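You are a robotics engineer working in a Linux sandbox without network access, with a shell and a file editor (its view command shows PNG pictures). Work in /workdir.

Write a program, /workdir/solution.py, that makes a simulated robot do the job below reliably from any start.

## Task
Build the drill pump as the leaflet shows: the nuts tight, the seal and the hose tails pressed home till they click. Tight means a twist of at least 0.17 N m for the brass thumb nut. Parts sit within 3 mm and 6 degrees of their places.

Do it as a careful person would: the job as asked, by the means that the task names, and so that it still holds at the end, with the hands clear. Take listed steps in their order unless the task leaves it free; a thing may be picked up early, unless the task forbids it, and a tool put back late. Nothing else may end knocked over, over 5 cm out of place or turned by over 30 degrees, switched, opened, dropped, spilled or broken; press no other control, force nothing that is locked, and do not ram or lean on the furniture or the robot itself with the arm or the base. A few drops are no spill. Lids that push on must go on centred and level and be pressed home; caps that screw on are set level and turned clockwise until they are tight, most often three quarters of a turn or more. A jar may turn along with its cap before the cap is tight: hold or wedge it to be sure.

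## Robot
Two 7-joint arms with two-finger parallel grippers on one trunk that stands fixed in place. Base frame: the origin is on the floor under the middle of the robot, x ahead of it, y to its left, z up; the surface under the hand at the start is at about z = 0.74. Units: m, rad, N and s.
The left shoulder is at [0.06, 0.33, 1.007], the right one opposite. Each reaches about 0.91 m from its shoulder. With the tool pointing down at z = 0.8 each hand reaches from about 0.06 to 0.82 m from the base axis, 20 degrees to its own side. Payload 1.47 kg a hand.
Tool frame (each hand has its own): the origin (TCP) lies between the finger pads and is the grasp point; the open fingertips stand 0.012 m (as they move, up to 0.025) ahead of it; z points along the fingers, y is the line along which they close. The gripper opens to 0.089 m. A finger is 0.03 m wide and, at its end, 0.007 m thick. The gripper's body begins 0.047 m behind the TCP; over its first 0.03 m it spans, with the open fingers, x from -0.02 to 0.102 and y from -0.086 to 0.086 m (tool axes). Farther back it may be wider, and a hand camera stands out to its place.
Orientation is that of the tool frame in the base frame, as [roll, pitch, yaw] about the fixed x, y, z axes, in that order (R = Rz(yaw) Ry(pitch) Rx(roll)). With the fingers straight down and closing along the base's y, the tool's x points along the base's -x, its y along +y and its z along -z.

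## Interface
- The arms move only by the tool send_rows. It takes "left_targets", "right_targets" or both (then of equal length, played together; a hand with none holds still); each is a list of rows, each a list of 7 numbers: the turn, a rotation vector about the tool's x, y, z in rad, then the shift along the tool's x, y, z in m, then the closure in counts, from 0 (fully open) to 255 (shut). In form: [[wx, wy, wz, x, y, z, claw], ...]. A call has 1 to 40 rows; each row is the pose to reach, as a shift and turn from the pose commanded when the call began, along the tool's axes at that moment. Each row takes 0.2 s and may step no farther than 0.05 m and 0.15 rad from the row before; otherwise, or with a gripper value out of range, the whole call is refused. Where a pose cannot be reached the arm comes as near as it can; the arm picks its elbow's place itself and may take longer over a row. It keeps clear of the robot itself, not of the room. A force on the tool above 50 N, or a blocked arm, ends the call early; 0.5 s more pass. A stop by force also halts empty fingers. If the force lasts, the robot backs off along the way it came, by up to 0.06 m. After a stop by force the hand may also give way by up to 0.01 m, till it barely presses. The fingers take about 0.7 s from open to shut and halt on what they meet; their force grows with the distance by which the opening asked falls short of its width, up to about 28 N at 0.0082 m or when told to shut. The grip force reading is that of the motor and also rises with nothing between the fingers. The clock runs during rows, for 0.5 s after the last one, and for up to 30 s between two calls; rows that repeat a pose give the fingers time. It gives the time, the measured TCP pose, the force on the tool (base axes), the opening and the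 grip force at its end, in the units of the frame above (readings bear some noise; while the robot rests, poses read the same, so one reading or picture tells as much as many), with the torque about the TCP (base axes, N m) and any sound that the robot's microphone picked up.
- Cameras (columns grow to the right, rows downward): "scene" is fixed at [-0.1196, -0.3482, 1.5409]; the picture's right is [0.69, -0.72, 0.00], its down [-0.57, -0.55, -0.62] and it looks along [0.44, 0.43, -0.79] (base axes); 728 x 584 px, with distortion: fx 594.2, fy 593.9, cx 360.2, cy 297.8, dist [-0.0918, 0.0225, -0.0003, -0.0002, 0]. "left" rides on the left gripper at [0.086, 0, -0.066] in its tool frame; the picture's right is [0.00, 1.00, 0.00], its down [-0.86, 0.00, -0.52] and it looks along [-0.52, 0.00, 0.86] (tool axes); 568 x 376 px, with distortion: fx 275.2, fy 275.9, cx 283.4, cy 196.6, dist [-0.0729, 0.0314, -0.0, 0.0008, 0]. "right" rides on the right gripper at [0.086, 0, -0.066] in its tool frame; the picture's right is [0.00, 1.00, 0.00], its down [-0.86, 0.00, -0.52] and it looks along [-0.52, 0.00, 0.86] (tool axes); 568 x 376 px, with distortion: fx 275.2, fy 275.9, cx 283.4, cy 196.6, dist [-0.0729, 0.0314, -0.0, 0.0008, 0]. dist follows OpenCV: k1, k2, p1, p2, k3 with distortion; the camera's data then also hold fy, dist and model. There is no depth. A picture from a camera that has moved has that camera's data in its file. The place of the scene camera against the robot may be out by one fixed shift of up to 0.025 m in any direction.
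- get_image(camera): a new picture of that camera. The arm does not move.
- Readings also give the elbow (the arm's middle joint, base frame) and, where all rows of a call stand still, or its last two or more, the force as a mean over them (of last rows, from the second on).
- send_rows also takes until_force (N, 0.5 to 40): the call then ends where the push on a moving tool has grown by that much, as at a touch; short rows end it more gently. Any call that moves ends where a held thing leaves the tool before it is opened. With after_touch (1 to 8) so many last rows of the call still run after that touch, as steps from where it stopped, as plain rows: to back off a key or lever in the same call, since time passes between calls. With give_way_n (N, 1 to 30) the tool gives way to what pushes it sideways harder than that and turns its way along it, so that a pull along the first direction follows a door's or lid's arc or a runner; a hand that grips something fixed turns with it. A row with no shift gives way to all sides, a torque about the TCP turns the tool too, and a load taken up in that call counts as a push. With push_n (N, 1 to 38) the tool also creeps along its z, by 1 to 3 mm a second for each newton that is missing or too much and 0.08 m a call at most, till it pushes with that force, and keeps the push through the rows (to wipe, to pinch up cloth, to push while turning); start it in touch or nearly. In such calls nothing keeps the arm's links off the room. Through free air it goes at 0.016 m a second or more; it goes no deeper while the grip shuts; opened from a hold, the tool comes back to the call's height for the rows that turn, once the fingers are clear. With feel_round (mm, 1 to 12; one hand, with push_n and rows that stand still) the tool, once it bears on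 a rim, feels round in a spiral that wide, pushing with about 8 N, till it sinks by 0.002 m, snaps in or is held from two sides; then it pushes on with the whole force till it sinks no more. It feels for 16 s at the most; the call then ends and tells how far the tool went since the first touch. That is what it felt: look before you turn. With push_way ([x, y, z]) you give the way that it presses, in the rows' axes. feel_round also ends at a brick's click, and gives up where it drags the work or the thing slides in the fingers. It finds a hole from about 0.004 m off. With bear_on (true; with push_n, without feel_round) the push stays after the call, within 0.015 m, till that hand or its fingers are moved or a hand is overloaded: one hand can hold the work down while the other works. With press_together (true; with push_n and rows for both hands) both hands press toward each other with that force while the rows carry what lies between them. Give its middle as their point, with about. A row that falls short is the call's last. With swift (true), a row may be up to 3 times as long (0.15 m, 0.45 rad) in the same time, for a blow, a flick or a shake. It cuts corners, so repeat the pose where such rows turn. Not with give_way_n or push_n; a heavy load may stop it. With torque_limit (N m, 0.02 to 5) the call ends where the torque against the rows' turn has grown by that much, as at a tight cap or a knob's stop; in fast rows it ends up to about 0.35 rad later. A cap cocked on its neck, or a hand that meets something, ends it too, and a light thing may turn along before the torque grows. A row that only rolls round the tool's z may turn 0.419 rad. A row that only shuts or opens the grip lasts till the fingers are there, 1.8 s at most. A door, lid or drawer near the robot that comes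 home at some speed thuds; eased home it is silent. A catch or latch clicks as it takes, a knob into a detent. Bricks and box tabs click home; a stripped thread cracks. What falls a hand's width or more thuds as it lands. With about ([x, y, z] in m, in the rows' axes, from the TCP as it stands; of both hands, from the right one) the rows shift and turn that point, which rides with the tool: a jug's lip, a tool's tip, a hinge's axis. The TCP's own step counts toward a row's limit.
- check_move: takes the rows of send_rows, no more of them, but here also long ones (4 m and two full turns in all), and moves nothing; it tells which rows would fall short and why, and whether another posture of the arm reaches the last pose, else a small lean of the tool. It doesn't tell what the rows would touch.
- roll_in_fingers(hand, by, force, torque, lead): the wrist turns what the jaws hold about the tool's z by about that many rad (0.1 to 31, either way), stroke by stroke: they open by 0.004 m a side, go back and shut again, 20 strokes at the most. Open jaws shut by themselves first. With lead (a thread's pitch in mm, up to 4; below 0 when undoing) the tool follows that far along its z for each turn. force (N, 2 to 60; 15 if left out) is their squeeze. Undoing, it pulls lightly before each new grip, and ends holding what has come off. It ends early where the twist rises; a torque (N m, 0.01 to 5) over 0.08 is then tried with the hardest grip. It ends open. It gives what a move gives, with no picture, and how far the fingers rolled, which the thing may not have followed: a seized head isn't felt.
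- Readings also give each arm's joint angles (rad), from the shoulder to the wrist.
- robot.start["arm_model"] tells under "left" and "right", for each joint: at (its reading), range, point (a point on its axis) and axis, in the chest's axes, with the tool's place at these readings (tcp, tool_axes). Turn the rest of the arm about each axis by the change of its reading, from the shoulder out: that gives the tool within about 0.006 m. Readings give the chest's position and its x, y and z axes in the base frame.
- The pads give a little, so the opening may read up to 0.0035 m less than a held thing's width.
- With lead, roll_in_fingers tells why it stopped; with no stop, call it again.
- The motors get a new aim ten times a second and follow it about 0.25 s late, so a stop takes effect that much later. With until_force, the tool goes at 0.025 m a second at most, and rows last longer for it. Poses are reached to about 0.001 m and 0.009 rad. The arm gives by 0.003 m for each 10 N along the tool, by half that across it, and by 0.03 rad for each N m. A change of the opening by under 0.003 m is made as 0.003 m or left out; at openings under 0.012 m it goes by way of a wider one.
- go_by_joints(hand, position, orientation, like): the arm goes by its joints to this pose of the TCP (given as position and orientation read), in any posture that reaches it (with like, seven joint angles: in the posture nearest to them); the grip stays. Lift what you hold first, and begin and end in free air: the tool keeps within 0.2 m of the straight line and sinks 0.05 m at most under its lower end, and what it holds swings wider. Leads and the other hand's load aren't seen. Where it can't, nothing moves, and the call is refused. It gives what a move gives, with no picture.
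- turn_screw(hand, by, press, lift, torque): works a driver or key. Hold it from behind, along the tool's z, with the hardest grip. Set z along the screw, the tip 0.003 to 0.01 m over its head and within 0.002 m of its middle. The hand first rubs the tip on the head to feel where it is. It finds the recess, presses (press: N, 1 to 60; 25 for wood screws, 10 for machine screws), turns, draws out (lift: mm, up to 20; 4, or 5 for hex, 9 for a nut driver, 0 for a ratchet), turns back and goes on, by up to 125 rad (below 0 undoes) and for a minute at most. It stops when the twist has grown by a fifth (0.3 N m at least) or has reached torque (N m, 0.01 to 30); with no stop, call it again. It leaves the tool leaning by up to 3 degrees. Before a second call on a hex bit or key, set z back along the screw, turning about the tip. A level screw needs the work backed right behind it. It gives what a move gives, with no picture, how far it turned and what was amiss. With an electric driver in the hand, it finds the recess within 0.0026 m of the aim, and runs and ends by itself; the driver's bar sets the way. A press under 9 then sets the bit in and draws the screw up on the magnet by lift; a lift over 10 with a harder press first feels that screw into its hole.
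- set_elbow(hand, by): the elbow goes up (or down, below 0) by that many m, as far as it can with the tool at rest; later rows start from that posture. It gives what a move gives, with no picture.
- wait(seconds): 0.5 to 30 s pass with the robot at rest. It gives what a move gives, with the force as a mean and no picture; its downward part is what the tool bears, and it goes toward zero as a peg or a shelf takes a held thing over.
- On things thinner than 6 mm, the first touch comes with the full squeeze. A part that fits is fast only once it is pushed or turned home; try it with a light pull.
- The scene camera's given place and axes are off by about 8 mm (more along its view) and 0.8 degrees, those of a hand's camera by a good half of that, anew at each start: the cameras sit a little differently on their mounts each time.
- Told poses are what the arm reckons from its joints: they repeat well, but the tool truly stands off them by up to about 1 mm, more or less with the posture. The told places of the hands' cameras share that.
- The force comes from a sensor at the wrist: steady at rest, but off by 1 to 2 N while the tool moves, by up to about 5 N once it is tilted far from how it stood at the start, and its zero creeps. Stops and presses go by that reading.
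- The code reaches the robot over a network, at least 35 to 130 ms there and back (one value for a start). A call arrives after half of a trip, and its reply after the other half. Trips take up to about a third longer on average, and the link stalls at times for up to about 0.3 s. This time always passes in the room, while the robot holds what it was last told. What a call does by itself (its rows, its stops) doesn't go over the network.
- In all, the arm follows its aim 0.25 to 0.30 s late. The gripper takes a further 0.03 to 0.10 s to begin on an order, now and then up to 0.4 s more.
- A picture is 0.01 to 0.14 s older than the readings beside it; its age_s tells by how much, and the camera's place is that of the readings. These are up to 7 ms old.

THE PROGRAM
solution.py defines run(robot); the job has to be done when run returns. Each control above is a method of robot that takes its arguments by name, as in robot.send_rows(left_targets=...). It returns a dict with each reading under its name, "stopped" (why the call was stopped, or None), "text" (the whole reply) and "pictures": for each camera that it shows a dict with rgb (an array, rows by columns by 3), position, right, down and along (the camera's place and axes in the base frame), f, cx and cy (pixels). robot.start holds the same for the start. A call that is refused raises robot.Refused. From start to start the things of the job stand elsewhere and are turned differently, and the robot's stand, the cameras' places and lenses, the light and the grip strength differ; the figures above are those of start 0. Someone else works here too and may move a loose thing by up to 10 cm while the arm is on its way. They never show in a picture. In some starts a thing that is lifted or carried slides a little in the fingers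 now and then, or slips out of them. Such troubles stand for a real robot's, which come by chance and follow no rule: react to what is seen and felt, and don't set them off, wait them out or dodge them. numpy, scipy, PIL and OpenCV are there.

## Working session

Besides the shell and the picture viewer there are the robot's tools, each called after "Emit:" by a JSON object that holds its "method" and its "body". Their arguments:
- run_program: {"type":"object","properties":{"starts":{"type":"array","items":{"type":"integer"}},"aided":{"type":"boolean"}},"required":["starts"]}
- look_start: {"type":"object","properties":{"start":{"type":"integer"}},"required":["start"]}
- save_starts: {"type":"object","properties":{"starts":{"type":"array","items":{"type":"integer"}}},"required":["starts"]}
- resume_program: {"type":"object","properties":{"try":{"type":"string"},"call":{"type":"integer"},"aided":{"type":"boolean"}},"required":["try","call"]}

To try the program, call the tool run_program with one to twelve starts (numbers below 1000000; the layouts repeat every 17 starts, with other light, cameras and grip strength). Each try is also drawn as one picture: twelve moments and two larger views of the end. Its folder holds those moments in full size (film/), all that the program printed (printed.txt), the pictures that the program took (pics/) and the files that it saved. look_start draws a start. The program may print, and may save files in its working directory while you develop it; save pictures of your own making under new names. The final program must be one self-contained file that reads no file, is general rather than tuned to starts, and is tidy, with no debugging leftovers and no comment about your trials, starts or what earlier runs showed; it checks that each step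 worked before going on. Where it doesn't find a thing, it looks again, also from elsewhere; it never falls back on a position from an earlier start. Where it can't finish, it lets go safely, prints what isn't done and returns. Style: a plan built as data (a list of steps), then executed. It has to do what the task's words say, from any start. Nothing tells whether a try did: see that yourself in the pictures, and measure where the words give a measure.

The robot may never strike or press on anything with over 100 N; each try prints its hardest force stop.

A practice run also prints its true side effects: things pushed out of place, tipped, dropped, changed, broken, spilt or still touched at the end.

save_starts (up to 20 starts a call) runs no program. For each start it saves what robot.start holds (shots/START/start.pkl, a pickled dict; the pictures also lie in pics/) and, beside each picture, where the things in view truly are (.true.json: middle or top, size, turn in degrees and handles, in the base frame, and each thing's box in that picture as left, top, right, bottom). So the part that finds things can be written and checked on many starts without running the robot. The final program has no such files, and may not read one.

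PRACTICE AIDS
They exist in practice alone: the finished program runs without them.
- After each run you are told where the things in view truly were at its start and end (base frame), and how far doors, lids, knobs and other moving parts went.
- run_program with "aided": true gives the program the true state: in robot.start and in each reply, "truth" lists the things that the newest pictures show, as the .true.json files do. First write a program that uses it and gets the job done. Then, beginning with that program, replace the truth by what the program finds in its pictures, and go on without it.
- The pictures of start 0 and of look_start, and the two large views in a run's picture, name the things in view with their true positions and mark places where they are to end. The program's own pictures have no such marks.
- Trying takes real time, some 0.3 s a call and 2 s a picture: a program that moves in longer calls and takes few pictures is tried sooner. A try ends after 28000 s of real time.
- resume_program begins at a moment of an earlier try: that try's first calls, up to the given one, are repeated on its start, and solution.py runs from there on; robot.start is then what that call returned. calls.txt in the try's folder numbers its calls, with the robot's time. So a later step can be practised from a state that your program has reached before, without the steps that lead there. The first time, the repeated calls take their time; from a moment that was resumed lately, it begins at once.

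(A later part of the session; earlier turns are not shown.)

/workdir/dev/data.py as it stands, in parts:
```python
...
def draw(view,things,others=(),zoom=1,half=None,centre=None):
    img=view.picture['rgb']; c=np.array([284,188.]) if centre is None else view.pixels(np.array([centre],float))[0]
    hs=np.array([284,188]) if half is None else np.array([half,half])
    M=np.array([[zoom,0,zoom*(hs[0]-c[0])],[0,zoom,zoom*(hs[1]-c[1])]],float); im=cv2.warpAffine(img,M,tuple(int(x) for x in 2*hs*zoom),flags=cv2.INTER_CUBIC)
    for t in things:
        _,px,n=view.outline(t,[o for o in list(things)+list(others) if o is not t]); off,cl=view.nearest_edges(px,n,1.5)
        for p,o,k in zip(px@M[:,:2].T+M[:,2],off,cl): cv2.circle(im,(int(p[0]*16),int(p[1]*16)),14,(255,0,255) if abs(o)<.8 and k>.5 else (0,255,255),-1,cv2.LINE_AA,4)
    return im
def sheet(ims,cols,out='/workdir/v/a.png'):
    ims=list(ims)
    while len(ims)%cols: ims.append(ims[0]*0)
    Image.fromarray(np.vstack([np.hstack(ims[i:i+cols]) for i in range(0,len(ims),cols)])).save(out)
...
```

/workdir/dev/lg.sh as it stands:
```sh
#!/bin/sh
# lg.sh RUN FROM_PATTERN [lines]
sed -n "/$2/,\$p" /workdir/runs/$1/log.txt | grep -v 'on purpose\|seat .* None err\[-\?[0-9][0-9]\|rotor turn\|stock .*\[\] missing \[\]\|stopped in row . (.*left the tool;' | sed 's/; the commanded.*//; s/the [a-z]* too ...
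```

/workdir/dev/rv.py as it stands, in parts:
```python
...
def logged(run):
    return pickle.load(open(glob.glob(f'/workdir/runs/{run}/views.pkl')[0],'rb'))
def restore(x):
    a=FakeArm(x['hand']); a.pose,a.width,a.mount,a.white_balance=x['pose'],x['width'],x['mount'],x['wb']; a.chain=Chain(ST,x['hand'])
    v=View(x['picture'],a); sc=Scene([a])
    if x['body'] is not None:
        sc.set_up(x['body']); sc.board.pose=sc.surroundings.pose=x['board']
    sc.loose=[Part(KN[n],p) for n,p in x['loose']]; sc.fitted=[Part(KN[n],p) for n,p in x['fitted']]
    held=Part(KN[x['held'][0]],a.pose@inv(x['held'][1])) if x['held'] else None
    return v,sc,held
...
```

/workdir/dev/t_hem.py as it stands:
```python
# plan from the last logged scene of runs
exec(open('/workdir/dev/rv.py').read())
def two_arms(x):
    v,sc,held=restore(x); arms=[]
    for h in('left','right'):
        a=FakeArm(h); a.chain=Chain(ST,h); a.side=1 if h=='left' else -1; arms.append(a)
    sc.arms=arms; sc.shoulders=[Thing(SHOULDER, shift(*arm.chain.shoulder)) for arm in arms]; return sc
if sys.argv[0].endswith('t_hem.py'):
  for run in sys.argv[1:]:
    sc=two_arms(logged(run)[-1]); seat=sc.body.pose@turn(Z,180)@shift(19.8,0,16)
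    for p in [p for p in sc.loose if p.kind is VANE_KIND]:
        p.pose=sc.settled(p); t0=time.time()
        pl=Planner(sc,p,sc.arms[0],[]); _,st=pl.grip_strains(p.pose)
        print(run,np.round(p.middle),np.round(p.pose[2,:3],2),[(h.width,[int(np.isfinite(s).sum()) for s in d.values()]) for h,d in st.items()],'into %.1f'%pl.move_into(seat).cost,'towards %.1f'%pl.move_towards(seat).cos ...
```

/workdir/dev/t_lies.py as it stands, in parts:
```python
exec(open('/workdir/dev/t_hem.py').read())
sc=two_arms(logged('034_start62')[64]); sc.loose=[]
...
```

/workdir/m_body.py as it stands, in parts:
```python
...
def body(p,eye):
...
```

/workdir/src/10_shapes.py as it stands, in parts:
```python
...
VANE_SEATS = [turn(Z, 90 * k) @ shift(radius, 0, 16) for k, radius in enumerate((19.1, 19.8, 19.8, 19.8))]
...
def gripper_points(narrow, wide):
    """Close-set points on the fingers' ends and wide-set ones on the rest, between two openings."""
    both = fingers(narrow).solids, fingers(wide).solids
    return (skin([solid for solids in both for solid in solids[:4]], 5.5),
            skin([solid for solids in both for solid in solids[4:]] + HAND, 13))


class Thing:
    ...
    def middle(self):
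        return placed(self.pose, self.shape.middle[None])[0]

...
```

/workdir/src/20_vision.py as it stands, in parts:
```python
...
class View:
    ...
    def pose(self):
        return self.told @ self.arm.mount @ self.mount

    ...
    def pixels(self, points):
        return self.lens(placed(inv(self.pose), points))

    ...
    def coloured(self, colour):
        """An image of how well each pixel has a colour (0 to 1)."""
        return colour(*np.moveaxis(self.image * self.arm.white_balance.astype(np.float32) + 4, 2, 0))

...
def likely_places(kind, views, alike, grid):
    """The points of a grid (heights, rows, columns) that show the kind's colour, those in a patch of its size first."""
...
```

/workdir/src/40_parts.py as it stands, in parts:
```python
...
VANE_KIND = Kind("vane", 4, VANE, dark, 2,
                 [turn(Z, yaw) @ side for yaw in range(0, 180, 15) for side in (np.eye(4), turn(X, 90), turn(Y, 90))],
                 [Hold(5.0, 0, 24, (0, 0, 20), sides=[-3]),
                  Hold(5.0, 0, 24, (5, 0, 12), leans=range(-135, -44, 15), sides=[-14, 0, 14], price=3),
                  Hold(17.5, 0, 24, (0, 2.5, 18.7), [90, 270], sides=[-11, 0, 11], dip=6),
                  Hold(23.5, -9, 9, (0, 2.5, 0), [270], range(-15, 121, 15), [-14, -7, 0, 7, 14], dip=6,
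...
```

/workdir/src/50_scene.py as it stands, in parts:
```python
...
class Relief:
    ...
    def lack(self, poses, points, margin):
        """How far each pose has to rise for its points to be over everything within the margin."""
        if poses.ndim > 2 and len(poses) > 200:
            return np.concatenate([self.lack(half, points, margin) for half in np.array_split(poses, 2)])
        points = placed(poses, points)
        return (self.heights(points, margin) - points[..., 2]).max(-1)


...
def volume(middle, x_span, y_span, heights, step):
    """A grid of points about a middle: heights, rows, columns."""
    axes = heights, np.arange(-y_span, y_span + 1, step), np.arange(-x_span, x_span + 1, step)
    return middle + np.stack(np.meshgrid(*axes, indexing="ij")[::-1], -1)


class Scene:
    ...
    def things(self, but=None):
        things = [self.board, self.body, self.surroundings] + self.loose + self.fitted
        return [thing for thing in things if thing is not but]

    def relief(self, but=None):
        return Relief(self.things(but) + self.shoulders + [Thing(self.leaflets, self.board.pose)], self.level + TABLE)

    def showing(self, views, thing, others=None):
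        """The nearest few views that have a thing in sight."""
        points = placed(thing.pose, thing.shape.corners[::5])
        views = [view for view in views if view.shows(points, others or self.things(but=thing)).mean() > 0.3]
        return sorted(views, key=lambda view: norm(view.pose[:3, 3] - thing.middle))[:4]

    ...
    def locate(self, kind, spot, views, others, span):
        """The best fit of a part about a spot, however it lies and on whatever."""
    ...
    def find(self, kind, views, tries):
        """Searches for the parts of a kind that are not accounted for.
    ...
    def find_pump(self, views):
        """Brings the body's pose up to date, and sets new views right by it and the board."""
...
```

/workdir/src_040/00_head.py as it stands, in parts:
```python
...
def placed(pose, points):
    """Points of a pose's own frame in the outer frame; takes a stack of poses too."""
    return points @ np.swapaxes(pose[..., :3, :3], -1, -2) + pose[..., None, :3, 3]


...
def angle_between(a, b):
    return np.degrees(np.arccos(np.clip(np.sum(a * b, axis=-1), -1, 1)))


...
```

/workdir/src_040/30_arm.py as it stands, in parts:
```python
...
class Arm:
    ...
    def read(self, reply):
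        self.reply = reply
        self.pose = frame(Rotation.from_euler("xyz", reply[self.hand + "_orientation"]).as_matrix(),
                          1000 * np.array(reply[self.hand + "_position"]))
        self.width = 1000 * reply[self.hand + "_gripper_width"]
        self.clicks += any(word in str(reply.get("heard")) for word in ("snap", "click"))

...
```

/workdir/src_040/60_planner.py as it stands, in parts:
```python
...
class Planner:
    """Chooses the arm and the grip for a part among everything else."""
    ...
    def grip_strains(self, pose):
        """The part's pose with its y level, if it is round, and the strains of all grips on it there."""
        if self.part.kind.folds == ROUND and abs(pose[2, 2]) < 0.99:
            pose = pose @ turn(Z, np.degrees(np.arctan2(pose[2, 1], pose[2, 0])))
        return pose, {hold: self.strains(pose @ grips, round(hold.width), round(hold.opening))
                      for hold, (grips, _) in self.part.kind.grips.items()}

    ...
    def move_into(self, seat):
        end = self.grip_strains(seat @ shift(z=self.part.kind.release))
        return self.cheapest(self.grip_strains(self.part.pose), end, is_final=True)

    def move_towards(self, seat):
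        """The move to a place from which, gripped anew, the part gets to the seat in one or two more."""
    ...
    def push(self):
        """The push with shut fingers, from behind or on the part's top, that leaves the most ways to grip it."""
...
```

```bash
cd /workdir && cat src/10_shapes.py src/30_arm.py; cat dev/data.py | head -60
```

```text
# ---------------------------------------------------------------- shapes

Solid = namedtuple("Solid", "centre half is_round bore bore_at bevel")


def post(radius, z0, z1, at=(0, 0), bore=0.0, bore_at=None, bevel=0.0):
    return Solid((*at, (z0 + z1) / 2), (radius, radius, (z1 - z0) / 2), True, bore, bore_at or at, bevel)


def block(x0, x1, y0, y1, z0, z1, bore=0.0, bore_at=None, bevel=0.0):
    """A box; its bevel rounds the upright corners."""
    centre = ((x0 + x1) / 2, (y0 + y1) / 2, (z0 + z1) / 2)
    return Solid(centre, (abs(x1 - x0) / 2, abs(y1 - y0) / 2, abs(z1 - z0) / 2), False, bore,
                 bore_at or centre[:2], bevel)


def ring(radius, z, at=(0, 0)):
    """Points of a level circle, each followed by its direction."""
    count = int(max(12, min(2.5 * radius, 30 + radius)))
    c, s = polar(1.0, (np.arange(count) + 0.5) * 360 / count)
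    return np.stack([at[0] + radius * c, at[1] + radius * s, z + 0 * c, -s, c, 0 * c], 1)


def stretch(a, b, trim=0.0):
    """Points of a straight edge, each followed by its direction."""
    a, way = np.array(a, float), np.subtract(b, a)
    length = norm(way) - 2 * trim
    count = int(max(1, min(length / 2.5, 15 + length / 15)))
    along = trim + length * (np.arange(count) + 0.5) / count
    return np.hstack([a + along[:, None] * unit(way), np.tile(unit(way), (count, 1))])


def solid_edges(solid):
    (x, y, z), (a, b, c) = solid.centre, solid.half
    corners = [(x - a, y - b), (x + a, y - b), (x + a, y + b), (x - a, y + b)]
    edges = []
    for level in (z - c, z + c):
        if solid.is_round:
            edges.append(ring(a - solid.bevel, level, (x, y)))
        else:
            edges += [stretch((*p, level), (*q, level), solid.bevel)
                      for p, q in zip(corners, corners[1:] + corners[:1])]
        if solid.bore:
            edges.append(ring(solid.bore, level, solid.bore_at))
    if not solid.is_round and not solid.bevel and c > 4:
        edges += [stretch((*p, z - c), (*p, z + c)) for p in corners]
    edges = np.vstack(edges)
    return edges[norm(edges[:, :2] - solid.bore_at, axis=1) > solid.bore - 0.1]


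def solid_corners(solid):
    """Points whose hull is the solid."""
    if solid.is_round:
        outline = np.transpose(polar(1.0, np.arange(0, 360, 15)))
    else:
        outline = list(product((-1, 1), repeat=2))
    return np.array([(*p, z) for p in outline for z in (-1, 1)]) * solid.half + solid.centre


def solid_core(solid):
    """Points well inside the solid's material."""
    if solid.is_round:
        return ring((solid.half[0] + solid.bore) / 2, solid.centre[2], solid.centre[:2])[::2, :3]
    return np.array(list(product((-0.6, 0, 0.6), repeat=3))) * solid.half + solid.centre


def skin(solids, spacing):
    """Points all over the solids' faces."""
    points = []
    for solid in solids:
        grid = np.array(list(product(*[np.linspace(-1, 1, 2 + int(2 * half / spacing)) for half in solid.half])))
        grid = grid[abs(grid).max(1) == 1]
        if solid.is_round:
            grid[:, :2] /= np.maximum(1, norm(grid[:, :2], axis=1, keepdims=True))
        points.append(grid * solid.half + solid.centre)
    return np.vstack(points)


def slab_span(start, way, half):
    """Where rays enter and leave the space between two faces."""
    way = np.where(abs(way) < 1e-9, 1e-9, way)
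    return -start / way - half / abs(way), -start / way + half / abs(way)


def circle_span(start, way, radius):
    """Where rays enter and leave an upright cylinder; a miss leaves before it enters."""
    speed = np.sum(way ** 2, -1) + 1e-12
    middle = -np.sum(start * way, -1) / speed
    square = middle ** 2 - (np.sum(start ** 2, -1) - radius ** 2) / speed
    half = np.sign(square) * np.sqrt(abs(square))
    return middle - half, middle + half


class Shape:
    """Cylinders and boxes along z, with the edges that a picture of them shows."""

    def __init__(self, solids, marks=()):
        self.solids = solids
        self.centre, self.half, self.is_round, self.bore, self.bore_at, _ = map(np.array, zip(*solids))
        self.hulls = [solid_corners(solid) for solid in solids]
        self.corners = np.vstack(self.hulls)
        self.middle = (self.corners.min(0) + self.corners.max(0)) / 2
        self.radius = norm(self.corners - self.middle, axis=1).max()
        self.core = np.vstack([solid_core(solid) for solid in solids])
        edges = [solid_edges(solid) for solid in solids]
        self.edges = np.vstack([own[~np.delete(self.holds(own[:, :3], 0.3), k, 1).any(1)]
                                for k, own in enumerate(edges)] + list(marks))

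    def holds(self, points, margin):
        """For each point and each solid: whether the point lies within the margin of it."""
        local = points[..., None, :] - self.centre
        inside = (abs(local) < self.half + margin).all(-1)
        inside &= ~self.is_round | (norm(local[..., :2], axis=-1) < self.half[:, 0] + margin)
        return inside & (norm(points[..., None, :2] - self.bore_at, axis=-1) > self.bore - max(margin, 1e-6))

    def outline(self, eye):
        """The edges, and the flanks of the cylinders as seen from the eye."""
        flanks = []
        for (x, y, z), (radius, _, height) in zip(self.centre[self.is_round], self.half[self.is_round]):
            distance = np.hypot(eye[0] - x, eye[1] - y)
            if height > 2 and distance > 1.3 * radius:
                bearing = np.degrees(np.arctan2(eye[1] - y, eye[0] - x))
                for side in (-1, 1):
                    dx, dy = polar(radius, bearing + side * np.degrees(np.arccos(radius / distance)))
                    flanks.append(stretch((x + dx, y + dy, z - height), (x + dx, y + dy, z + height), 0.7))
        return np.vstack([self.edges] + flanks)

    def hides(self, eye, points, margin):
        """Whether the shape, grown by the margin, stands between the eye and each point."""
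        start, way = eye - self.centre, (points - eye)[:, None]
        enter, leave = slab_span(start, way, self.half + margin)
        first, last = circle_span(start[:, :2], way[..., :2], self.half[:, 0] + margin)
        enter = np.maximum(enter.max(-1), np.where(self.is_round, first, 0).clip(0))
        leave = np.minimum(leave.min(-1), np.where(self.is_round, last, 1).clip(None, 1))
        first, last = circle_span(eye[:2] - self.bore_at, way[..., :2], self.bore - margin)
        return ((enter < leave) & ~((self.bore > 0) & (first <= enter) & (leave <= last))).any(1)


STUDS = [polar(46, bearing) for bearing in (0, 120, 240)]
ROTOR_SEAT = shift(z=7)
VANE_SEATS = [turn(Z, 90 * k) @ shift(radius, 0, 16) for k, radius in enumerate((19.1, 19.8, 19.8, 19.8))]
PORTS = [(0, 76), (0, -76)]
RACK = [shift(-100, y) for y in (115, 160, 205, 250)]        # the slots of the vanes' rack, on the board
TABLE, RAILS = -12.0, 10.0          # the tops of the table and of the gasket's rails, from the board's
THREAD = 6.0                        # how far a nut is screwed down

BODY = Shape([block(-58, 60, -95, 95, 0, 5.3, bevel=11), post(43, 5.3, 14, bore=5.2),
              post(43, 14, 40, bore=32, bore_at=(-3, 0))]
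             + [post(11, 5.3, 40, at) for at in STUDS] + [post(3, 40, 64, at, bevel=1) for at in STUDS]
             + [post(15, 5.3, 40, at, bore=7.15) for at in PORTS]
             + [block(-15, 15, y / 2, y, 5.3, 40, bore=7.15, bore_at=(0, y), bevel=0.1) for _, y in PORTS],
             [ring(3.4, 5.3, at) for at in product((-44, 46), (-80, 80))])
BOARD = Shape([block(-165, 165, -290, 290, TABLE, 0, bevel=8), block(-41, 11, 124, 176, 0, 12, bore=5.2, bevel=3),
               block(-120, -80, 95, 270, 0, 9, bevel=3)]
              + [block(-48, -12, y - 18, y + 18, 0, 14, bore=7.75, bevel=3) for y in (-150, -230)]
              + [block(30, 140, y - 4, y + 4, 0, RAILS, bevel=1) for y in (-185, -225)])
ROTOR = Shape([post(5, 0, 7, bevel=1), post(28, 7, 33), post(5, 33, 79, bevel=1.3)],
              [stretch(*placed(turn(Z, bearing), np.array([(10, y, 33), (27, y, 33)])))
               for bearing in (0, 90, 180, 270) for y in (-3.3, 3.3)])
VANE = Shape([block(-8.7, 8.7, -2.5, 2.5, 0, 23.7)])
GASKET = Shape([post(43, 0, 3, bore=35)] + [post(11, 0, 3, at, bore=3.5) for at in STUDS])
COVER = Shape([post(43, 0, 7, bore=5.85), post(13.5, 7, 22, bore=5.85)]
              + [post(11, 0, 7, at, bore=3.5) for at in STUDS])
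NUT = Shape([post(7, 0, 7, bore=3.3, bevel=0.3), post(11.8, 7, 18, bore=3.3, bevel=0.3)])
SEAL = Shape([post(17.2, 0, 7.5, bore=14.8), post(17.2, 7.5, 13, bore=6.2)])
TAIL = Shape([post(6.8, 0.2, 12, bevel=0.3), post(12.2, 12, 24, bevel=0.3), post(6.9, 24, 45, bore=4, bevel=0.3),
              post(6.35, 45, 50, bore=4, bevel=0.3)])

# The room beyond the board's ends that is left to the tub and the shirts.
SURROUNDINGS = Shape([block(-92, 280, 323, 600, TABLE, 74), block(-70, 280, 350, 600, TABLE, 135),
                      block(-175, 280, -600, -318, TABLE, 60)])
SHOULDER = Shape([post(100, -400, 400)])

HAND = [block(-22, 22, -52, 52, -77, -47), block(-37, 37, -52, 52, -150, -77), block(-55, -37, -30, 30, -118, -80),
        block(66, 108, -21, 21, -100, -58), block(37, 87, -15, 15, -125, -85), post(45, -210, -150)]
WIDEST = 88.9
CAMERA = np.array([86.4, 0, -66.4])         # a hand's camera and its line of sight, in the tool's frame
SIGHT = np.array([-0.5173, 0, 0.8558])


def leaflets(foot, slope):
    """The room that is left to the leaflets, which lean back from a line behind the board."""
    return Shape([block(foot + slope * z, 700, -600, 600, TABLE, TABLE + 1.3 * z + 5)
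                  for z in (0, 5, 11, 19, 29, 42, 59, 81, 110, 148, 197)])


def fingertips(opening):
    """How far the fingertips stand ahead of the TCP."""
    return np.sqrt(55 ** 2 - (opening / 2 - 9) ** 2) - 30.04


@lru_cache(maxsize=None)
def fingers(opening):
    tip, face = fingertips(opening), opening / 2
    links = [(15, 0, 7, 0, 39), (13, 0, 13, 10, 52), (7, 8, 30, 45, 68), (7, 25, 50, 60, 85)]
    return Shape([block(-x, x, side * (face + y0), side * (face + y1), tip - z1, tip - z0)
                  for x, y0, y1, z0, z1 in links for side in (-1, 1)])


@lru_cache(maxsize=None)
def gripper_points(narrow, wide):
    """Close-set points on the fingers' ends and wide-set ones on the rest, between two openings."""
    both = fingers(narrow).solids, fingers(wide).solids
    return (skin([solid for solids in both for solid in solids[:4]], 5.5),
            skin([solid for solids in both for solid in solids[4:]] + HAND, 13))


class Thing:
    """A shape at a pose."""

    def __init__(self, shape, pose):
        self.shape, self.pose = shape, pose

    @property
    def middle(self):
        return placed(self.pose, self.shape.middle[None])[0]

    def hides(self, eye, points, margin):
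        local = placed(inv(self.pose), np.vstack([eye, points]))
        rays, towards = unit(local[1:] - local[0]), self.shape.middle - local[0]
        near = norm(np.cross(rays, towards), axis=1) < self.shape.radius + margin
        hidden = np.zeros(len(points), bool)
        if near.any():
            hidden[near] = self.shape.hides(local[0], local[1:][near], margin)
        return hidden


# ---------------------------------------------------------------- arms

class Chain:
    """The joint model of one arm.  Its third joint is kept at zero, with the elbow up."""

    FREE = [0, 1, 3, 4, 5]

    def __init__(self, start, hand):
        model, chest = start["arm_model"][hand], np.array(start["chest position"])
        self.rest, self.limits = np.array(model["at"]), np.array(model["range"])
        self.points = 1000 * (np.array(model["point"]) + chest)
        self.axes = unit(np.array(model["axis"]))
        self.tool = frame(squared_up(model["tool_axes"]).T, 1000 * (np.array(model["tcp"]) + chest))
        self.shoulder = self.points[0]

    def forward(self, angles):
        """Tool poses, and the joints' places and axes, for a stack of postures."""
        rotation, offset = np.eye(3), np.zeros((len(angles), 3))
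        points, axes = [], []
        for point, axis, change in zip(self.points, self.axes, (angles - self.rest).T):
            points.append(rotation @ point + offset)
            rotation = rotation @ rotation_by(change[:, None] * axis)
            axes.append(rotation @ axis)
            offset = points[-1] - rotation @ point
        moved = np.tile(np.eye(4), (len(angles), 1, 1))
        moved[:, :3, :3], moved[:, :3, 3] = rotation, offset
        return moved @ self.tool, np.stack(points, 1), np.stack(axes, 1)

    def solve(self, poses):
        """Postures for a stack of tool poses, and their room to the joint limits (below 0: out of reach)."""
        angles = np.tile([0, 0, 0, 2.0, 0, 1.15, 0], (len(poses), 1))
        wrist = poses[:, :3, 3] - 150 * poses[:, :3, 2] - self.shoulder
        angles[:, 0] = self.axes[0, 2] * np.arctan2(wrist[:, 1], wrist[:, 0])
        for _ in range(16):
            tool, points, axes = self.forward(angles)
            error = np.hstack([poses[:, :3, 3] - tool[:, :3, 3], 300 * (poses[:, :3, 2] - tool[:, :3, 2])])
            slopes = np.concatenate([np.cross(axes, tool[:, None, :3, 3] - points),
                                     300 * np.cross(axes, tool[:, None, :3, 2])], 2)[:, self.FREE]
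            step = np.linalg.solve(slopes @ slopes.transpose(0, 2, 1) + 50 * np.eye(5),
                                   slopes @ error[..., None])[..., 0]
            angles[:, self.FREE] += step / np.maximum(1, 2 * abs(step).max(1, keepdims=True))
        angles[:, 6] = np.sum(axes[:, 6] * rotation_vector(poses @ inv(tool)), 1)
        room = np.minimum(angles - self.limits[:, 0], self.limits[:, 1] - angles).min(1)
        return angles, np.where(norm(error, axis=1) < 2, room, -1)


class Arm:
    """One arm with its gripper and camera.  Its rows start from the pose last read."""

    ROW_SHIFT, ROW_TURN = 35.0, 0.13

    def __init__(self, robot, hand):
        self.robot, self.hand = robot, hand
        self.side = 1 if hand == "left" else -1
        self.chain = Chain(robot.start, hand)
        self.mount = np.eye(4)          # the camera's true pose in its told frame
        self.white_balance = np.ones(3)
        self.clicks = 0
        self.read(robot.start)
        self.opening = WIDEST

    def read(self, reply):
        self.reply = reply
        self.pose = frame(Rotation.from_euler("xyz", reply[self.hand + "_orientation"]).as_matrix(),
                          1000 * np.array(reply[self.hand + "_position"]))
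        self.width = 1000 * reply[self.hand + "_gripper_width"]
        self.clicks += any(word in str(reply.get("heard")) for word in ("snap", "click"))

    def call(self, control, **arguments):
        try:
            self.read(control(**arguments))
        except self.robot.Refused as refusal:
            raise Trouble(f"the {self.hand} arm was refused: {refusal}") from refusal

    def look(self):
        return View(self.robot.get_image(camera=self.hand)["pictures"][self.hand], self)

    def rows(self, *waypoints, stride=ROW_SHIFT):
        """Poses, a row apart, along the straight ways from the first waypoint to the last."""
        rows = []
        for start, end in zip(waypoints, waypoints[1:]):
            way, spin = end[:3, 3] - start[:3, 3], rotation_vector(inv(start) @ end)
            count = int(max(norm(way) / stride, norm(spin) / self.ROW_TURN)) + 1
            rows += [frame(start[:3, :3] @ rotation_by(spin * share), start[:3, 3] + way * share)
                     for share in np.arange(1, count + 1) / count]
        return rows

    def targets(self, poses):
        steps = inv(self.pose) @ np.array(poses)
        turns = rotation_vector(steps)
        for before, after in zip(turns, turns[1:]):
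            if norm(after - before) > np.pi:        # on past half a turn
                after -= 2 * np.pi * unit(after)
        claw = int(np.clip(round((WIDEST - self.opening) / 0.3486), 0, 255))
        return {self.hand + "_targets": [row + [claw] for row in np.hstack([turns, steps[:, :3, 3] / 1000]).tolist()]}

    def reaches(self, poses):
        """Whether the robot expects to get through the poses."""
        some = [poses[k] for k in np.unique(np.linspace(0, len(poses) - 1, 40).round().astype(int))]
        try:
            return "every row" in self.robot.check_move(**self.targets(some))["text"]
        except self.robot.Refused:
            return True

    def follow(self, poses, **options):
        """Plays the poses as rows; tells whether it got to the last one."""
        while poses:
            turned = norm(rotation_vector(inv(self.pose) @ np.array(poses[:40])), axis=1)
            count = np.argmax(np.r_[turned, np.pi] > 2.8)
            part, poses = poses[:count], poses[count:]
            self.call(self.robot.send_rows, **self.targets(part), **options)
            if self.reply["stopped"] or norm(self.pose[:3, 3] - part[-1][:3, 3]) > 12:
                return False
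        return True

    def travel(self, rows):
        """Goes through free air and comes to rest."""
        if not self.follow(rows + rows[-1:] * 2):
            raise Trouble(f"the {self.hand} arm did not get through: {self.reply['stopped'] or 'out of reach'}")

    def go(self, pose):
        """Goes a short way, to within half a millimetre."""
        for _ in range(3):
            error = inv(pose) @ self.pose
            if norm(error[:3, 3]) > 0.4 or norm(rotation_vector(error)) > 0.006:
                self.travel(self.rows(self.pose, pose))

    def go_over(self, pose):
        self.go(shift(z=self.pose[2, 3] - pose[2, 3]) @ pose)

    def rise(self, height):
        """Goes straight up to a height, also after a call that ends early."""
        goal = shift(z=height - self.pose[2, 3]) @ self.pose
        for _ in range(2):
            if self.pose[2, 3] < height - 5:
                self.follow(self.rows(self.pose, goal, goal, stride=15))

    def feel(self, pose, force, stride=5.0):
        """Goes slowly straight to a pose; tells whether it got there without meeting the force."""
        return self.follow(self.rows(self.pose, pose, stride=stride), until_force=force)

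    def bear_down(self, **options):
        """Pushes straight down with 8 N for a moment."""
        self.follow([self.pose] * 4, push_n=8, push_way=(-Z @ self.pose[:3, :3]).tolist(), **options)

    def set_opening(self, opening):
        if opening != self.opening:
            self.opening = opening
            self.follow([self.pose])

    def roll(self, torque):
        """Screws down what is between the fingers; tells whether the twist rose to the torque."""
        for _ in range(5):
            self.call(self.robot.roll_in_fingers, hand=self.hand, by=31, force=15, torque=torque, lead=1)
            self.opening = self.width
            if "rose to the torque" in self.reply["text"]:
                return True
            if self.reply["stopped"]:
                break
        return False

    def swing_to(self, pose):
        """Goes by its joints, from high up to a pose high up."""
        angles, _ = self.chain.solve(pose[None])
        self.call(self.robot.go_by_joints, hand=self.hand, position=(pose[:3, 3] / 1000).tolist(),
                  orientation=Rotation.from_matrix(pose[:3, :3]).as_euler("xyz").tolist(), like=angles[0].tolist())
        if self.reply["stopped"] or norm(self.pose[:3, 3] - pose[:3, 3]) > 12:
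            raise Trouble(f"the {self.hand} arm did not get through: {self.reply['stopped']}")


import pickle,glob,json,sys,time,os
for f in sorted(glob.glob('/workdir/src/*.py')): exec(compile(open(f).read(),f,'exec'))
from PIL import Image
class FakeArm:
    def __init__(s,h): s.hand=h; s.mount=np.eye(4); s.white_balance=np.ones(3)
def load(start):
    d=glob.glob(f'/workdir/runs/0[12][019]_start{start}/data.pkl')[0]; D=pickle.load(open(d,'rb'))
    arms={h:FakeArm(h) for h in('left','right')}; V=[]; T=[]
    for x in D:
        a=arms[x['hand']]; a.pose=x['pose']; a.width=x['width']; v=View(x['picture'],a); v.tag=x['tag']; V.append(v)
        for t in x['truth'] or []:
            if 'centre' in t and not any(u['name']==t['name'] and norm(np.subtract(u['centre'],t['centre']))<.015 for u in T): T.append(t)
    return arms,V,T
def draw(view,things,others=(),zoom=1,half=None,centre=None):
    img=view.picture['rgb']; c=np.array([284,188.]) if centre is None else view.pixels(np.array([centre],float))[0]
    hs=np.array([284,188]) if half is None else np.array([half,half])
    M=np.array([[zoom,0,zoom*(hs[0]-c[0])],[0,zoom,zoom*(hs[1]-c[1])]],float); im=cv2.warpAffine(img,M,tuple(int(x) for x in 2*hs*zoom),flags=cv2.INTER_CUBIC)
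    for t in things:
        _,px,n=view.outline(t,[o for o in list(things)+list(others) if o is not t]); off,cl=view.nearest_edges(px,n,1.5)
        for p,o,k in zip(px@M[:,:2].T+M[:,2],off,cl): cv2.circle(im,(int(p[0]*16),int(p[1]*16)),14,(255,0,255) if abs(o)<.8 and k>.5 else (0,255,255),-1,cv2.LINE_AA,4)
    return im
def sheet(ims,cols,out='/workdir/v/a.png'):
    ims=list(ims)
    while len(ims)%cols: ims.append(ims[0]*0)
    Image.fromarray(np.vstack([np.hstack(ims[i:i+cols]) for i in range(0,len(ims),cols)])).save(out)
ST=pickle.load(open('/workdir/shots/0/start.pkl','rb'))
def scene_of(s,loose=True):
    arms,V,T=load(s); b,bo,m,L=pickle.load(open(f'/workdir/dev/found{s}.pkl','rb'))
    for h,a in arms.items(): a.chain=Chain(ST,h); a.mount,a.white_balance=m[h]; a.side=1 if h=='left' else -1
    sc=Scene(list(arms.values())); sc.set_up(b); sc.board.pose=sc.surroundings.pose=bo
    if loose: sc.loose=[Part([k for k in KINDS if k.name==n][0],p) for n,p in L]
    return sc,V,T
```

```bash
cd /workdir && sh dev/lg.sh 042_start126 'slide vane 2' 50; for s in 119 123 125 127; do echo "--- $s"; grep -v 'on purpose' runs/042_start$s/printed.txt | uniq -c; done
```

```text
== slide vane 2 into its slot (t290, real 372, v39)
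pick vane right cost14.9 final=False part [469, 43, 794] tilt14.0 yaw172.0 tooltilt 21>15
v39 side vane True m0.42 moved[3, 2, 0][4, -1, 7] err[2, 2, 2]
v40 close vane True m0.50 moved[-3, -4, 0][-0, 3, -2] err[-0, -1, 2]
DROPPED at [504, -0, 838] tilt0.5 yaw-135.4
let go at [504, -0, 838] tilt0.5 yaw-135.4 w0.0
PUSH right cost-10.4 [313, 188, 788] by [42, 0, 0] top=False
t417 r until8 at [326, 188, 789] w0.0 FORCE
TROUBLE in choose_move the vane is hemmed in w0.0
PUSH right cost-9.1 [303, 269, 788] by [42, 0, 0] top=False
t506 r until8 at [318, 269, 788] w0.0 FORCE
TROUBLE in choose_move the vane is hemmed in w0.0
stock [474, 20, 752] tilt0.1 yaw0.1 [('vane', 0.39)] missing []
PUSH right cost-9.1 [303, 269, 788] by [42, 0, 0] top=False
t599 r until8 at [318, 269, 787] w0.0 FORCE
TROUBLE in choose_move the vane is hemmed in w0.0
PUSH right cost-10.1 [322, 178, 788] by [42, 0, 0] top=False
t687 r until4 at [322, 178, 799] w0.0 FORCE
TROUBLE in choose_move the vane is hemmed in w0.0
PUSH right cost-10.4 [322, 179, 788] by [42, 0, 0] top=False
t780 r until4 at [321, 179, 799] w0.0 FORCE
TROUBLE in choose_move the vane is hemmed in w0.0
PUSH right cost-9.5 [315, 165, 788] by [39, 14, 0] top=False
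t869 r until8 at [326, 169, 788] w0.0 FORCE
TROUBLE in choose_move the vane is hemmed in w0.0
stock [476, 20, 752] tilt0.0 yaw-0.0 [('vane', 0.38)] missing []
PUSH left cost-10.0 [322, 165, 788] by [39, 14, 0] top=False
t952 l until8 at [332, 168, 787] w0.0 FORCE
TROUBLE in choose_move the vane is hemmed in w0.0
PUSH right cost-9.1 [377, 269, 788] by [-42, 0, 0] top=False
t1036 r until8 at [363, 268, 791] w0.0 FORCE
TROUBLE in choose_move the vane is hemmed in w0.0
stock [475, 20, 752] tilt0.0 yaw-0.1 [('seal', 0.46)] missing []
PUSH right cost-8.7 [377, 269, 788] by [-42, 0, 0] top=False
t1127 r until8 at [363, 268, 792] w0.0 FORCE
TROUBLE in choose_move the vane is hemmed in w0.0
--- 119
      1 slide vane 3 into its slot: the vane is hemmed in
      2 slide vane 4 into its slot: the vane is hemmed in
      1 set the cover on: the fingers did not get the cover
      1 The pump is built.
      1 real 4111
--- 123
      2 slide vane 4 into its slot: the vane is hemmed in
      1 slide vane 4 into its slot: the left arm did not get through: stopped in row 8 (left hand): the held thing left the tool; the commanded pose is now the measured one
      1 slide vane 4 into its slot: the vane is hemmed in
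      1 lay the gasket on: the left arm did not get through: stopped in row 4 (left hand): the held thing left the tool; the commanded pose is now the measured one
      1 tighten nut 1: the thumb nut is not down in its seat
      1 The pump is built.
      1 real 4447
--- 125
      7 slide vane 4 into its slot: the vane is hemmed in
      1 slide vane 4 into its slot: the fingers did not get the vane
      1 The pump is built.
      1 real 4753
--- 127
      1 slide vane 4 into its slot: the vane is hemmed in
      1 slide vane 4 into its slot: no loose vane is in sight
      2 slide vane 4 into its slot: the vane is hemmed in
      1 slide vane 4 into its slot: the fingers did not get the vane
      1 lay the gasket on: the gasket is hemmed in
      1 lay the gasket on: no loose gasket is in sight
      1 lay the gasket on: the gasket is not down in its seat
      2 set the cover on: no loose cover is in sight
      1 The pump is built.
      1 real 5194
```

```bash
cd /workdir && sh dev/lg.sh 042_start125 'slide vane 4' 45; echo ------; sh dev/lg.sh 042_start127 'slide vane 4' 70
```

```text
== slide vane 4 into its slot (t403, real 477, v61)
TROUBLE in choose_move the vane is hemmed in w88.5
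stock [525, 20, 752] tilt0.0 yaw-0.0 [('vane', 0.5)] missing []
TROUBLE in choose_move the vane is hemmed in w88.8
TROUBLE in choose_move the vane is hemmed in w88.5
TROUBLE in choose_move the vane is hemmed in w88.8
stock [524, 20, 752] tilt0.0 yaw-0.1 [('vane', 0.46)] missing []
pick vane right cost31.3 final=False part [732, -252, 742] tilt90.0 yaw54.0 tooltilt 45>45
v101 side vane True m0.22 moved[2, 7, -0][-0, -0, 6] err[201, -271, -37] tilt90/0
v102 close vane True m0.19 moved[7, 8, 0][0, -0, -1] err[209, -263, -37] tilt90/0
TROUBLE in choose_move the vane is hemmed in w25.2
TROUBLE in choose_move the vane is hemmed in w88.8
TROUBLE in choose_move the vane is hemmed in w88.8
pick vane left cost12.2 final=False part [489, 74, 758] tilt0.0 yaw69.9 tooltilt 0>0
v133 close vane True m0.38 moved[-3, 2, 0][-0, 0, -6] err[-3, 1, 0]
TROUBLE in pick the fingers did not get the vane w0.0
pick vane right cost11.3 final=False part [489, 74, 757] tilt0.0 yaw69.2 tooltilt 0>0
v144 close vane True m0.40 moved[-0, 0, -0][0, 0, -3] err[-0, -0, -0]
DROPPED at [615, -99, 793] tilt0.1 yaw-0.1
let go at [615, -99, 793] tilt0.1 yaw-0.1 w0.0
pick vane left cost7.7 final=True part [614, -99, 752] tilt0.0 yaw-1.5 tooltilt 0>0
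v155 close vane True m0.61 moved[0, 0, -0][0, -0, -2] err[-0, 0, 0]
v156 grip m0.01  err[-0, 0, 0]
let go at [524, 0, 780] tilt0.1 yaw89.5 w4.8
== lay the gasket on (t1130, real 2214, v158)
pick gasket left cost5.9 final=True part [569, -185, 762] tilt0.0 yaw-0.1 tooltilt 0>0
v158 close gasket True m0.74 moved[0, -0, -0][0, -0, -0] err[0, -0, 0]
DROPPED at [564, -98, 819] tilt0.1 yaw42.4
let go at [564, -98, 819] tilt0.1 yaw42.4 w0.0
pick gasket right cost4.9 final=True part [559, -104, 756] tilt3.7 yaw42.6 tooltilt 4>0
v169 side gasket True m0.77 moved[0, -0, 0][0, -0, -0] err[-0, -0, 0]
v170 close gasket True m0.74 moved[0, 0, -0][-0, 0, 0] err[-0, 0, -0]
t1234 r until3 at [595, -118, 777] w18.5 FORCE
v171 grip m0.66 slid[-0, -0, -0][0, -0, -1] err[-0, 0, 0]
let go at [524, 20, 798] tilt0.2 yaw120.0 w10.4
== set the cover on (t1251, real 2374, v173)
pick cover left cost4.1 final=True part [599, 267, 752] tilt0.0 yaw-126.8 tooltilt 0>0
v173 close cover True m0.58 moved[-0, 0, 0][0, -0, 0] err[-0, 0, 0]
DROPPED at [552, 112, 853] tilt0.0 yaw-122.7
let go at [552, 112, 853] tilt0.0 yaw-122.7 w0.0
stock [524, 20, 752] tilt0.0 yaw-0.1 [('cover', 0.43)] missing []
pick cover left cost4.2 final=True part [560, 131, 769] tilt23.6 yaw-116.0 tooltilt 24>0
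v184 side cover False m0.35 moved[0, 0, 0][-0, -0, -0] err[0, 0, -3] tilt24/30
v185 close cover True m0.45 moved[-1, -1, 1][-1, 2, -2] err[-0, -1, -2]
v186 grip m0.57 slid[0, -0, -3][0, -4, -0] err[0, -0, 0]
------
== slide vane 4 into its slot (t670, real 988, v78)
TROUBLE in choose_move the vane is hemmed in w12.8
stock [526, 19, 752] tilt0.0 yaw0.2 [] missing ['vane']
TROUBLE in choose_move no loose vane is in sight w88.7
stock [526, 19, 751] tilt0.0 yaw0.2 [('vane', 0.38)] missing []
PUSH right cost-3.3 [738, -252, 779] by [-5, 31, 0] top=True
t838 r until4 at [739, -253, 786] w0.0 FORCE
TROUBLE in choose_move the vane is hemmed in w0.0
stock [526, 19, 752] tilt0.0 yaw0.2 [('vane', 0.44)] missing []
TROUBLE in choose_move the vane is hemmed in w88.7
pick vane right cost26.7 final=False part [521, 117, 760] tilt90.0 yaw25.2 tooltilt 0>0
v118 side vane True m0.67 moved[1, -1, 16][-0, 75, -2] err[-6, -2, 4] tilt165/90
pick vane right cost14.7 final=False part [522, 116, 776] tilt165.0 yaw179.2 tooltilt 15>0
v119 side vane True m0.71 moved[5, 0, -18][-2, 179, 0] err[-7, -2, 8] tilt16/90
pick vane right cost14.5 final=False part [528, 116, 758] tilt16.0 yaw1.8 tooltilt 16>0
v120 side vane True m0.71 moved[0, -0, 0][1, 1, -1] err[-6, -2, 8] tilt15/90
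v121 close vane True m0.25 moved[2, 4, -0][1, 1, -5] err[-4, 1, 8] tilt14/90
t1038 r until3 at [523, 134, 790] w25.5 FORCE
TROUBLE in pick the fingers did not get the vane w0.0
pick vane left cost34.1 final=False part [516, 115, 760] tilt87.2 yaw-95.3 tooltilt 5>15
v132 side vane True m0.52 moved[-0, 1, -0][2, 1, -1] err[-0, -0, -0]
v133 close vane True m0.64 moved[0, -0, 0][-2, -1, 2] err[0, -0, -0]
t1132 l until3 at [526, 123, 784] w31.6 FORCE
DROPPED at [403, -95, 825] tilt95.5 yaw-144.7
let go at [403, -95, 825] tilt95.5 yaw-144.7 w0.0
pick vane right cost25.1 final=False part [409, -123, 753] tilt90.0 yaw-22.4 tooltilt 0>0
v144 side vane True m0.60 moved[-0, 2, 0][0, 0, -0] err[1, 1, -0]
v145 close vane True m0.67 moved[-0, -1, 0][-0, -0, 1] err[0, 0, -0]
t1224 r until3 at [413, -111, 777] w31.6 FORCE
v146 grip m0.13  err[1, -0, -0]
t1239 r until3 at [376, -145, 777] w23.5 FORCE
let go at [384, -154, 754] tilt90.2 yaw45.5 w23.5
pick vane right cost18.1 final=False part [384, -154, 754] tilt90.2 yaw45.5 tooltilt 60>30
v147 side vane True m0.57 moved[-0, 0, -0][-0, 0, 0] err[0, 0, -0]
v148 close vane True m0.60 moved[-0, -0, -0][-0, 0, -2] err[0, 0, -0]
t1263 r until3 at [360, -129, 777] w25.5 FORCE
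v149 grip m0.53  err[1, -0, -0] tilt0/179
t1279 r until3 at [405, -0, 786] w17.7 FORCE
let go at [405, -24, 751] tilt0.2 yaw-179.8 w17.7
pick vane right cost7.3 final=True part [405, -24, 751] tilt0.2 yaw-179.8 tooltilt 0>0
v150 close vane True m0.62 moved[-0, -0, -0][-0, -0, -0] err[0, -0, -0] tilt0/180
v151 grip m0.02  err[0, -0, -0] tilt0/179
let go at [526, 0, 779] tilt0.4 yaw90.1 w4.9
== lay the gasket on (t1312, real 2233, v153)
pick gasket right cost5.3 final=True part [571, -185, 761] tilt0.0 yaw0.2 tooltilt 0>0
v153 close gasket True m0.70 moved[-0, -0, 0][-0, 0, 0] err[1, -1, -0]
t1332 r until3 at [589, -153, 787] w18.8 FORCE
DROPPED at [544, -69, 852] tilt0.1 yaw0.3
let go at [544, -69, 852] tilt0.1 yaw0.3 w0.0
PUSH left cost-4.6 [534, -10, 818] by [7, -41, 0] top=False
TROUBLE in choose_move the gasket is hemmed in w0.0
stock [526, 19, 752] tilt0.0 yaw0.3 [] missing ['gasket']
TROUBLE in choose_move no loose gasket is in sight w88.7
pick gasket right cost6.8 final=True part [538, -106, 771] tilt28.1 yaw-1.8 tooltilt 28>0
v184 side gasket True m0.72 moved[-0, 0, 0][1, 0, -0] err[0, -0, -0]
v185 close gasket True m0.73 moved[1, 0, 0][0, -1, -0] err[1, -0, -0]
v186 grip m0.18  err[3, -1, -2]
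t1586 r until4 at [542, 52, 837] w10.4 FORCE
t1593 r push_8 feel_3 at [543, 52, 821] w10.4 went: [0.0007, -0.0008, -0.0141] stopped in row 4 (right hand): it sank and bears again, or is
v187 grip m0.08  err[-0, -1, -15] tilt7/20
let go at [526, 19, 798] tilt7.4 yaw-117.0 w10.4
TROUBLE in put_in the gasket is not down in its seat w18.0
pick gasket left cost5.5 final=True part [527, 19, 807] tilt16.0 yaw119.5 tooltilt 16>0
v199 side gasket True m0.80 moved[-1, 0, 0][-1, 0, 0] err[-0, 11, -0]
v200 close gasket True m0.77 moved[0, 0, -0][1, -0, -0] err[0, 12, -1]
v201 grip m0.69 slid[0, -0, -1][-0, -0, -1] err[10, -6, 0]
let go at [526, 19, 797] tilt0.3 yaw0.5 w10.4
== set the cover on (t1704, real 2719, v203)
pick cover left cost3.3 final=True part [591, 257, 751] tilt0.0 yaw3.5 tooltilt 0>0
v203 close cover True m0.74 moved[0, 0, -0][0, 0, -0] err[11, -5, -0]
```

```bash
cd /workdir && cat > dev/t_h2.py <<'E'
exec(open('/workdir/dev/t_hem.py').read())
L=logged('042_start124'); sc=two_arms(L[91])
views=[restore(x)[0] for x in L[82:92]]
t0=time.time(); sc.find(VANE_KIND,views,12); print(time.time()-t0)
for p in [p for p in sc.loose if p.kind is VANE_KIND]:
    print(np.round(p.middle),np.round(p.pose[:3,:3],2),p.merit, np.round(placed(inv(sc.body.pose),p.middle[None])))
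    pl=Planner(sc,p,sc.arms[0],[]); pose,st=pl.grip_strains(p.pose)
    print([(h.width,[int(np.isfinite(s).sum()) for s in d.values()]) for h,d in st.items()])
    seat=sc.body.pose@VANE_SEATS[3]
    print('into %.1f'%pl.move_into(seat).cost,'towards %.1f'%pl.move_towards(seat).cost, pl.push().cost)
    for hold,(grips,_) in p.kind.grips.items():
        flat=(pose@grips).reshape(-1,4,4)
        tilt, roll = angle_between(flat[:, :3, 2], -Z), np.degrees(np.arcsin(abs(flat[:, 2, 1]).clip(0, 1)))
        f=flat[(tilt<68)&(roll<22)]
        if not len(f): continue
        ends,rest=gripper_points(round(hold.width),round(hold.opening))
        a,b=pl.relief.lack(f,ends,0),pl.relief.lack(f,rest,8)
        k=np.argsort(np.maximum(a+1.2,b+5))[:4]
        print(hold.width,len(f),np.round(a[k],1),np.round(b[k],1),np.round(angle_between(f[k,:3,2],-Z)))
E
OMP_NUM_THREADS=1 python dev/t_h2.py
```

```text
20.977261304855347
[ 540. -344.  758.] [[-0.24 -0.14  0.96]
 [ 0.97 -0.11  0.23]
 [ 0.08  0.98  0.17]] 0.45264151647270345 [[ 137. -307.    4.]]
[(5.0, [0, 0]), (5.0, [0, 0]), (17.5, [0, 0]), (23.5, [0, 0])]
into inf towards inf 1.1375051336829722
17.5 736 [53.5 53.5 54.2 54.2] [ 9.6  9.6 10.5 10.5] [10. 10.  7.  7.]
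23.5 268 [12.7 52.1 52.9 53.6] [  8.2  -3.2 -29.3  45.8] [56. 56. 42. 36.]
```

```bash
cd /workdir && cat > dev/t_h3.py <<'E'
exec(open('/workdir/dev/t_hem.py').read())
run,a=sys.argv[1],int(sys.argv[2])
L=logged(run); sc=two_arms(L[a+9]); print([x['tag'] for x in L[a-1:a+11]])
views=[restore(x)[0] for x in L[a:a+10]]
sc.find_pump(views)
T=[t for x in L[a:a+10] for t in x['truth'] if 'vane' in t['name'] and abs(t['centre'][2]-.78)>.002]; c=1000*np.array(T[0]['centre']); print(T[0])
sc.loose=[p for p in sc.loose if p.kind is not VANE_KIND]
alike=[p for p in sc.loose+sc.fitted if p.kind.colour is dark]
for k,s in enumerate(islice(likely_places(VANE_KIND,views,alike,placed(sc.board.pose,volume((40, 0, 0), 240, 330, [-5, 8, 30, 55], 3))),80)):
    if norm(s[:2]-c[:2])<20:
        p=sc.locate(VANE_KIND,s,views,sc.things(),12); print(k,np.round(s),np.round(p.middle-c),round(p.merit,2),np.round(p.pose[2,:3],2))
    elif k<14: print('   ',k,np.round(placed(inv(sc.board.pose),s[None])[0]))
p=sc.locate(VANE_KIND,c,views,sc.things(),12); print('true',np.round(p.middle-c),round(p.merit,2),np.round(p.pose[2,:3],2))
near=sc.showing(views,p); ims=[]
for v in near:
    ims.append(draw(v,[p],sc.things(),zoom=5,half=28,centre=c))
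for v in near:
    m=v.coloured(dark); q=v.pixels(c[None])[0]; M=np.array([[5,0,5*(28-q[0])],[0,5,5*(28-q[1])]],float)
    ims.append(np.repeat(cv2.warpAffine((255*m).astype(np.uint8),M,(280,280))[...,None],3,2))
sheet(ims,len(near),sys.argv[3])
E
export OMP_NUM_THREADS=1; (python dev/t_h3.py 042_start124 82 v/a.png > /tmp/a.txt &  python dev/t_h3.py 042_start125 61 v/b.png > /tmp/b.txt; wait); cat /tmp/a.txt /tmp/b.txt; python -c "
from PIL import Image
a,b=Image.open('v/a.png'),Image.open('v/b.png'); c=Image.new('RGB',(max(a.width,b.width),a.height+b.height)); c.paste(a,(0,0)); c.paste(b,(0,a.height)); c.save('v/a.png')"
```

```text
['line_up', 'look_again', 'look_again', 'look_again', 'look_again', 'look_again', 'look_again', 'look_again', 'look_again', 'look_again', 'look_again', 'look_again']
{'name': 'pump vane', 'centre': [0.394, 0.039, 0.767], 'size': [0.018, 0.005, 0.024], 'yaw': -174.0, 'tilt': 90, 'foot_top_z': [0.758, 0.776]}
    0 [ 154. -300.   30.]
    1 [178. 201.  -5.]
    2 [145. 228.   8.]
    3 [169. 186.   8.]
    4 [ 241. -312.   30.]
    5 [-113.    0.   -5.]
    6 [-107. -117.   -5.]
    7 [ 217. -297.   55.]
    8 [  67. -237.    8.]
    9 [  88. -285.   55.]
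    10 [-122.   45.   -5.]
    11 [ 238. -276.   -5.]
    12 [ 160. -330.   -5.]
    13 [ -95. -105.    8.]
57 [393.  35. 783.] [ 1. -1.  0.] 0.68 [ 1. -0.  0.]
true [ 1. -1.  0.] 0.68 [-1.  0.  0.]
['look_again', 'look_again', 'look_again', 'look_again', 'look_again', 'look_again', 'look_again', 'look_again', 'look_again', 'look_again', 'look_again', 'look_again']
{'name': 'pump vane', 'centre': [0.489, 0.075, 0.77], 'size': [0.018, 0.005, 0.024], 'yaw': 67.0, 'tilt': 0, 'foot_top_z': [0.758, 0.782]}
    0 [115. 246.   8.]
    1 [103. 297.  55.]
    2 [-200. -318.   -5.]
    3 [ 244. -318.   30.]
    4 [ 238. -279.   -5.]
    5 [247. 318.  30.]
    6 [  64. -324.   55.]
    7 [-179.  303.   30.]
    8 [-116.  -81.    8.]
    9 [ 154. -297.   30.]
    10 [  67. -237.    8.]
    11 [-134.  264.   55.]
    12 [ -32. -231.    8.]
    13 [ 208. -297.   30.]
36 [491.  77. 782.] [ 1. -1. -0.] 0.63 [-0. -0.  1.]
true [ 1. -1. -0.] 0.63 [-0. -0.  1.]
```

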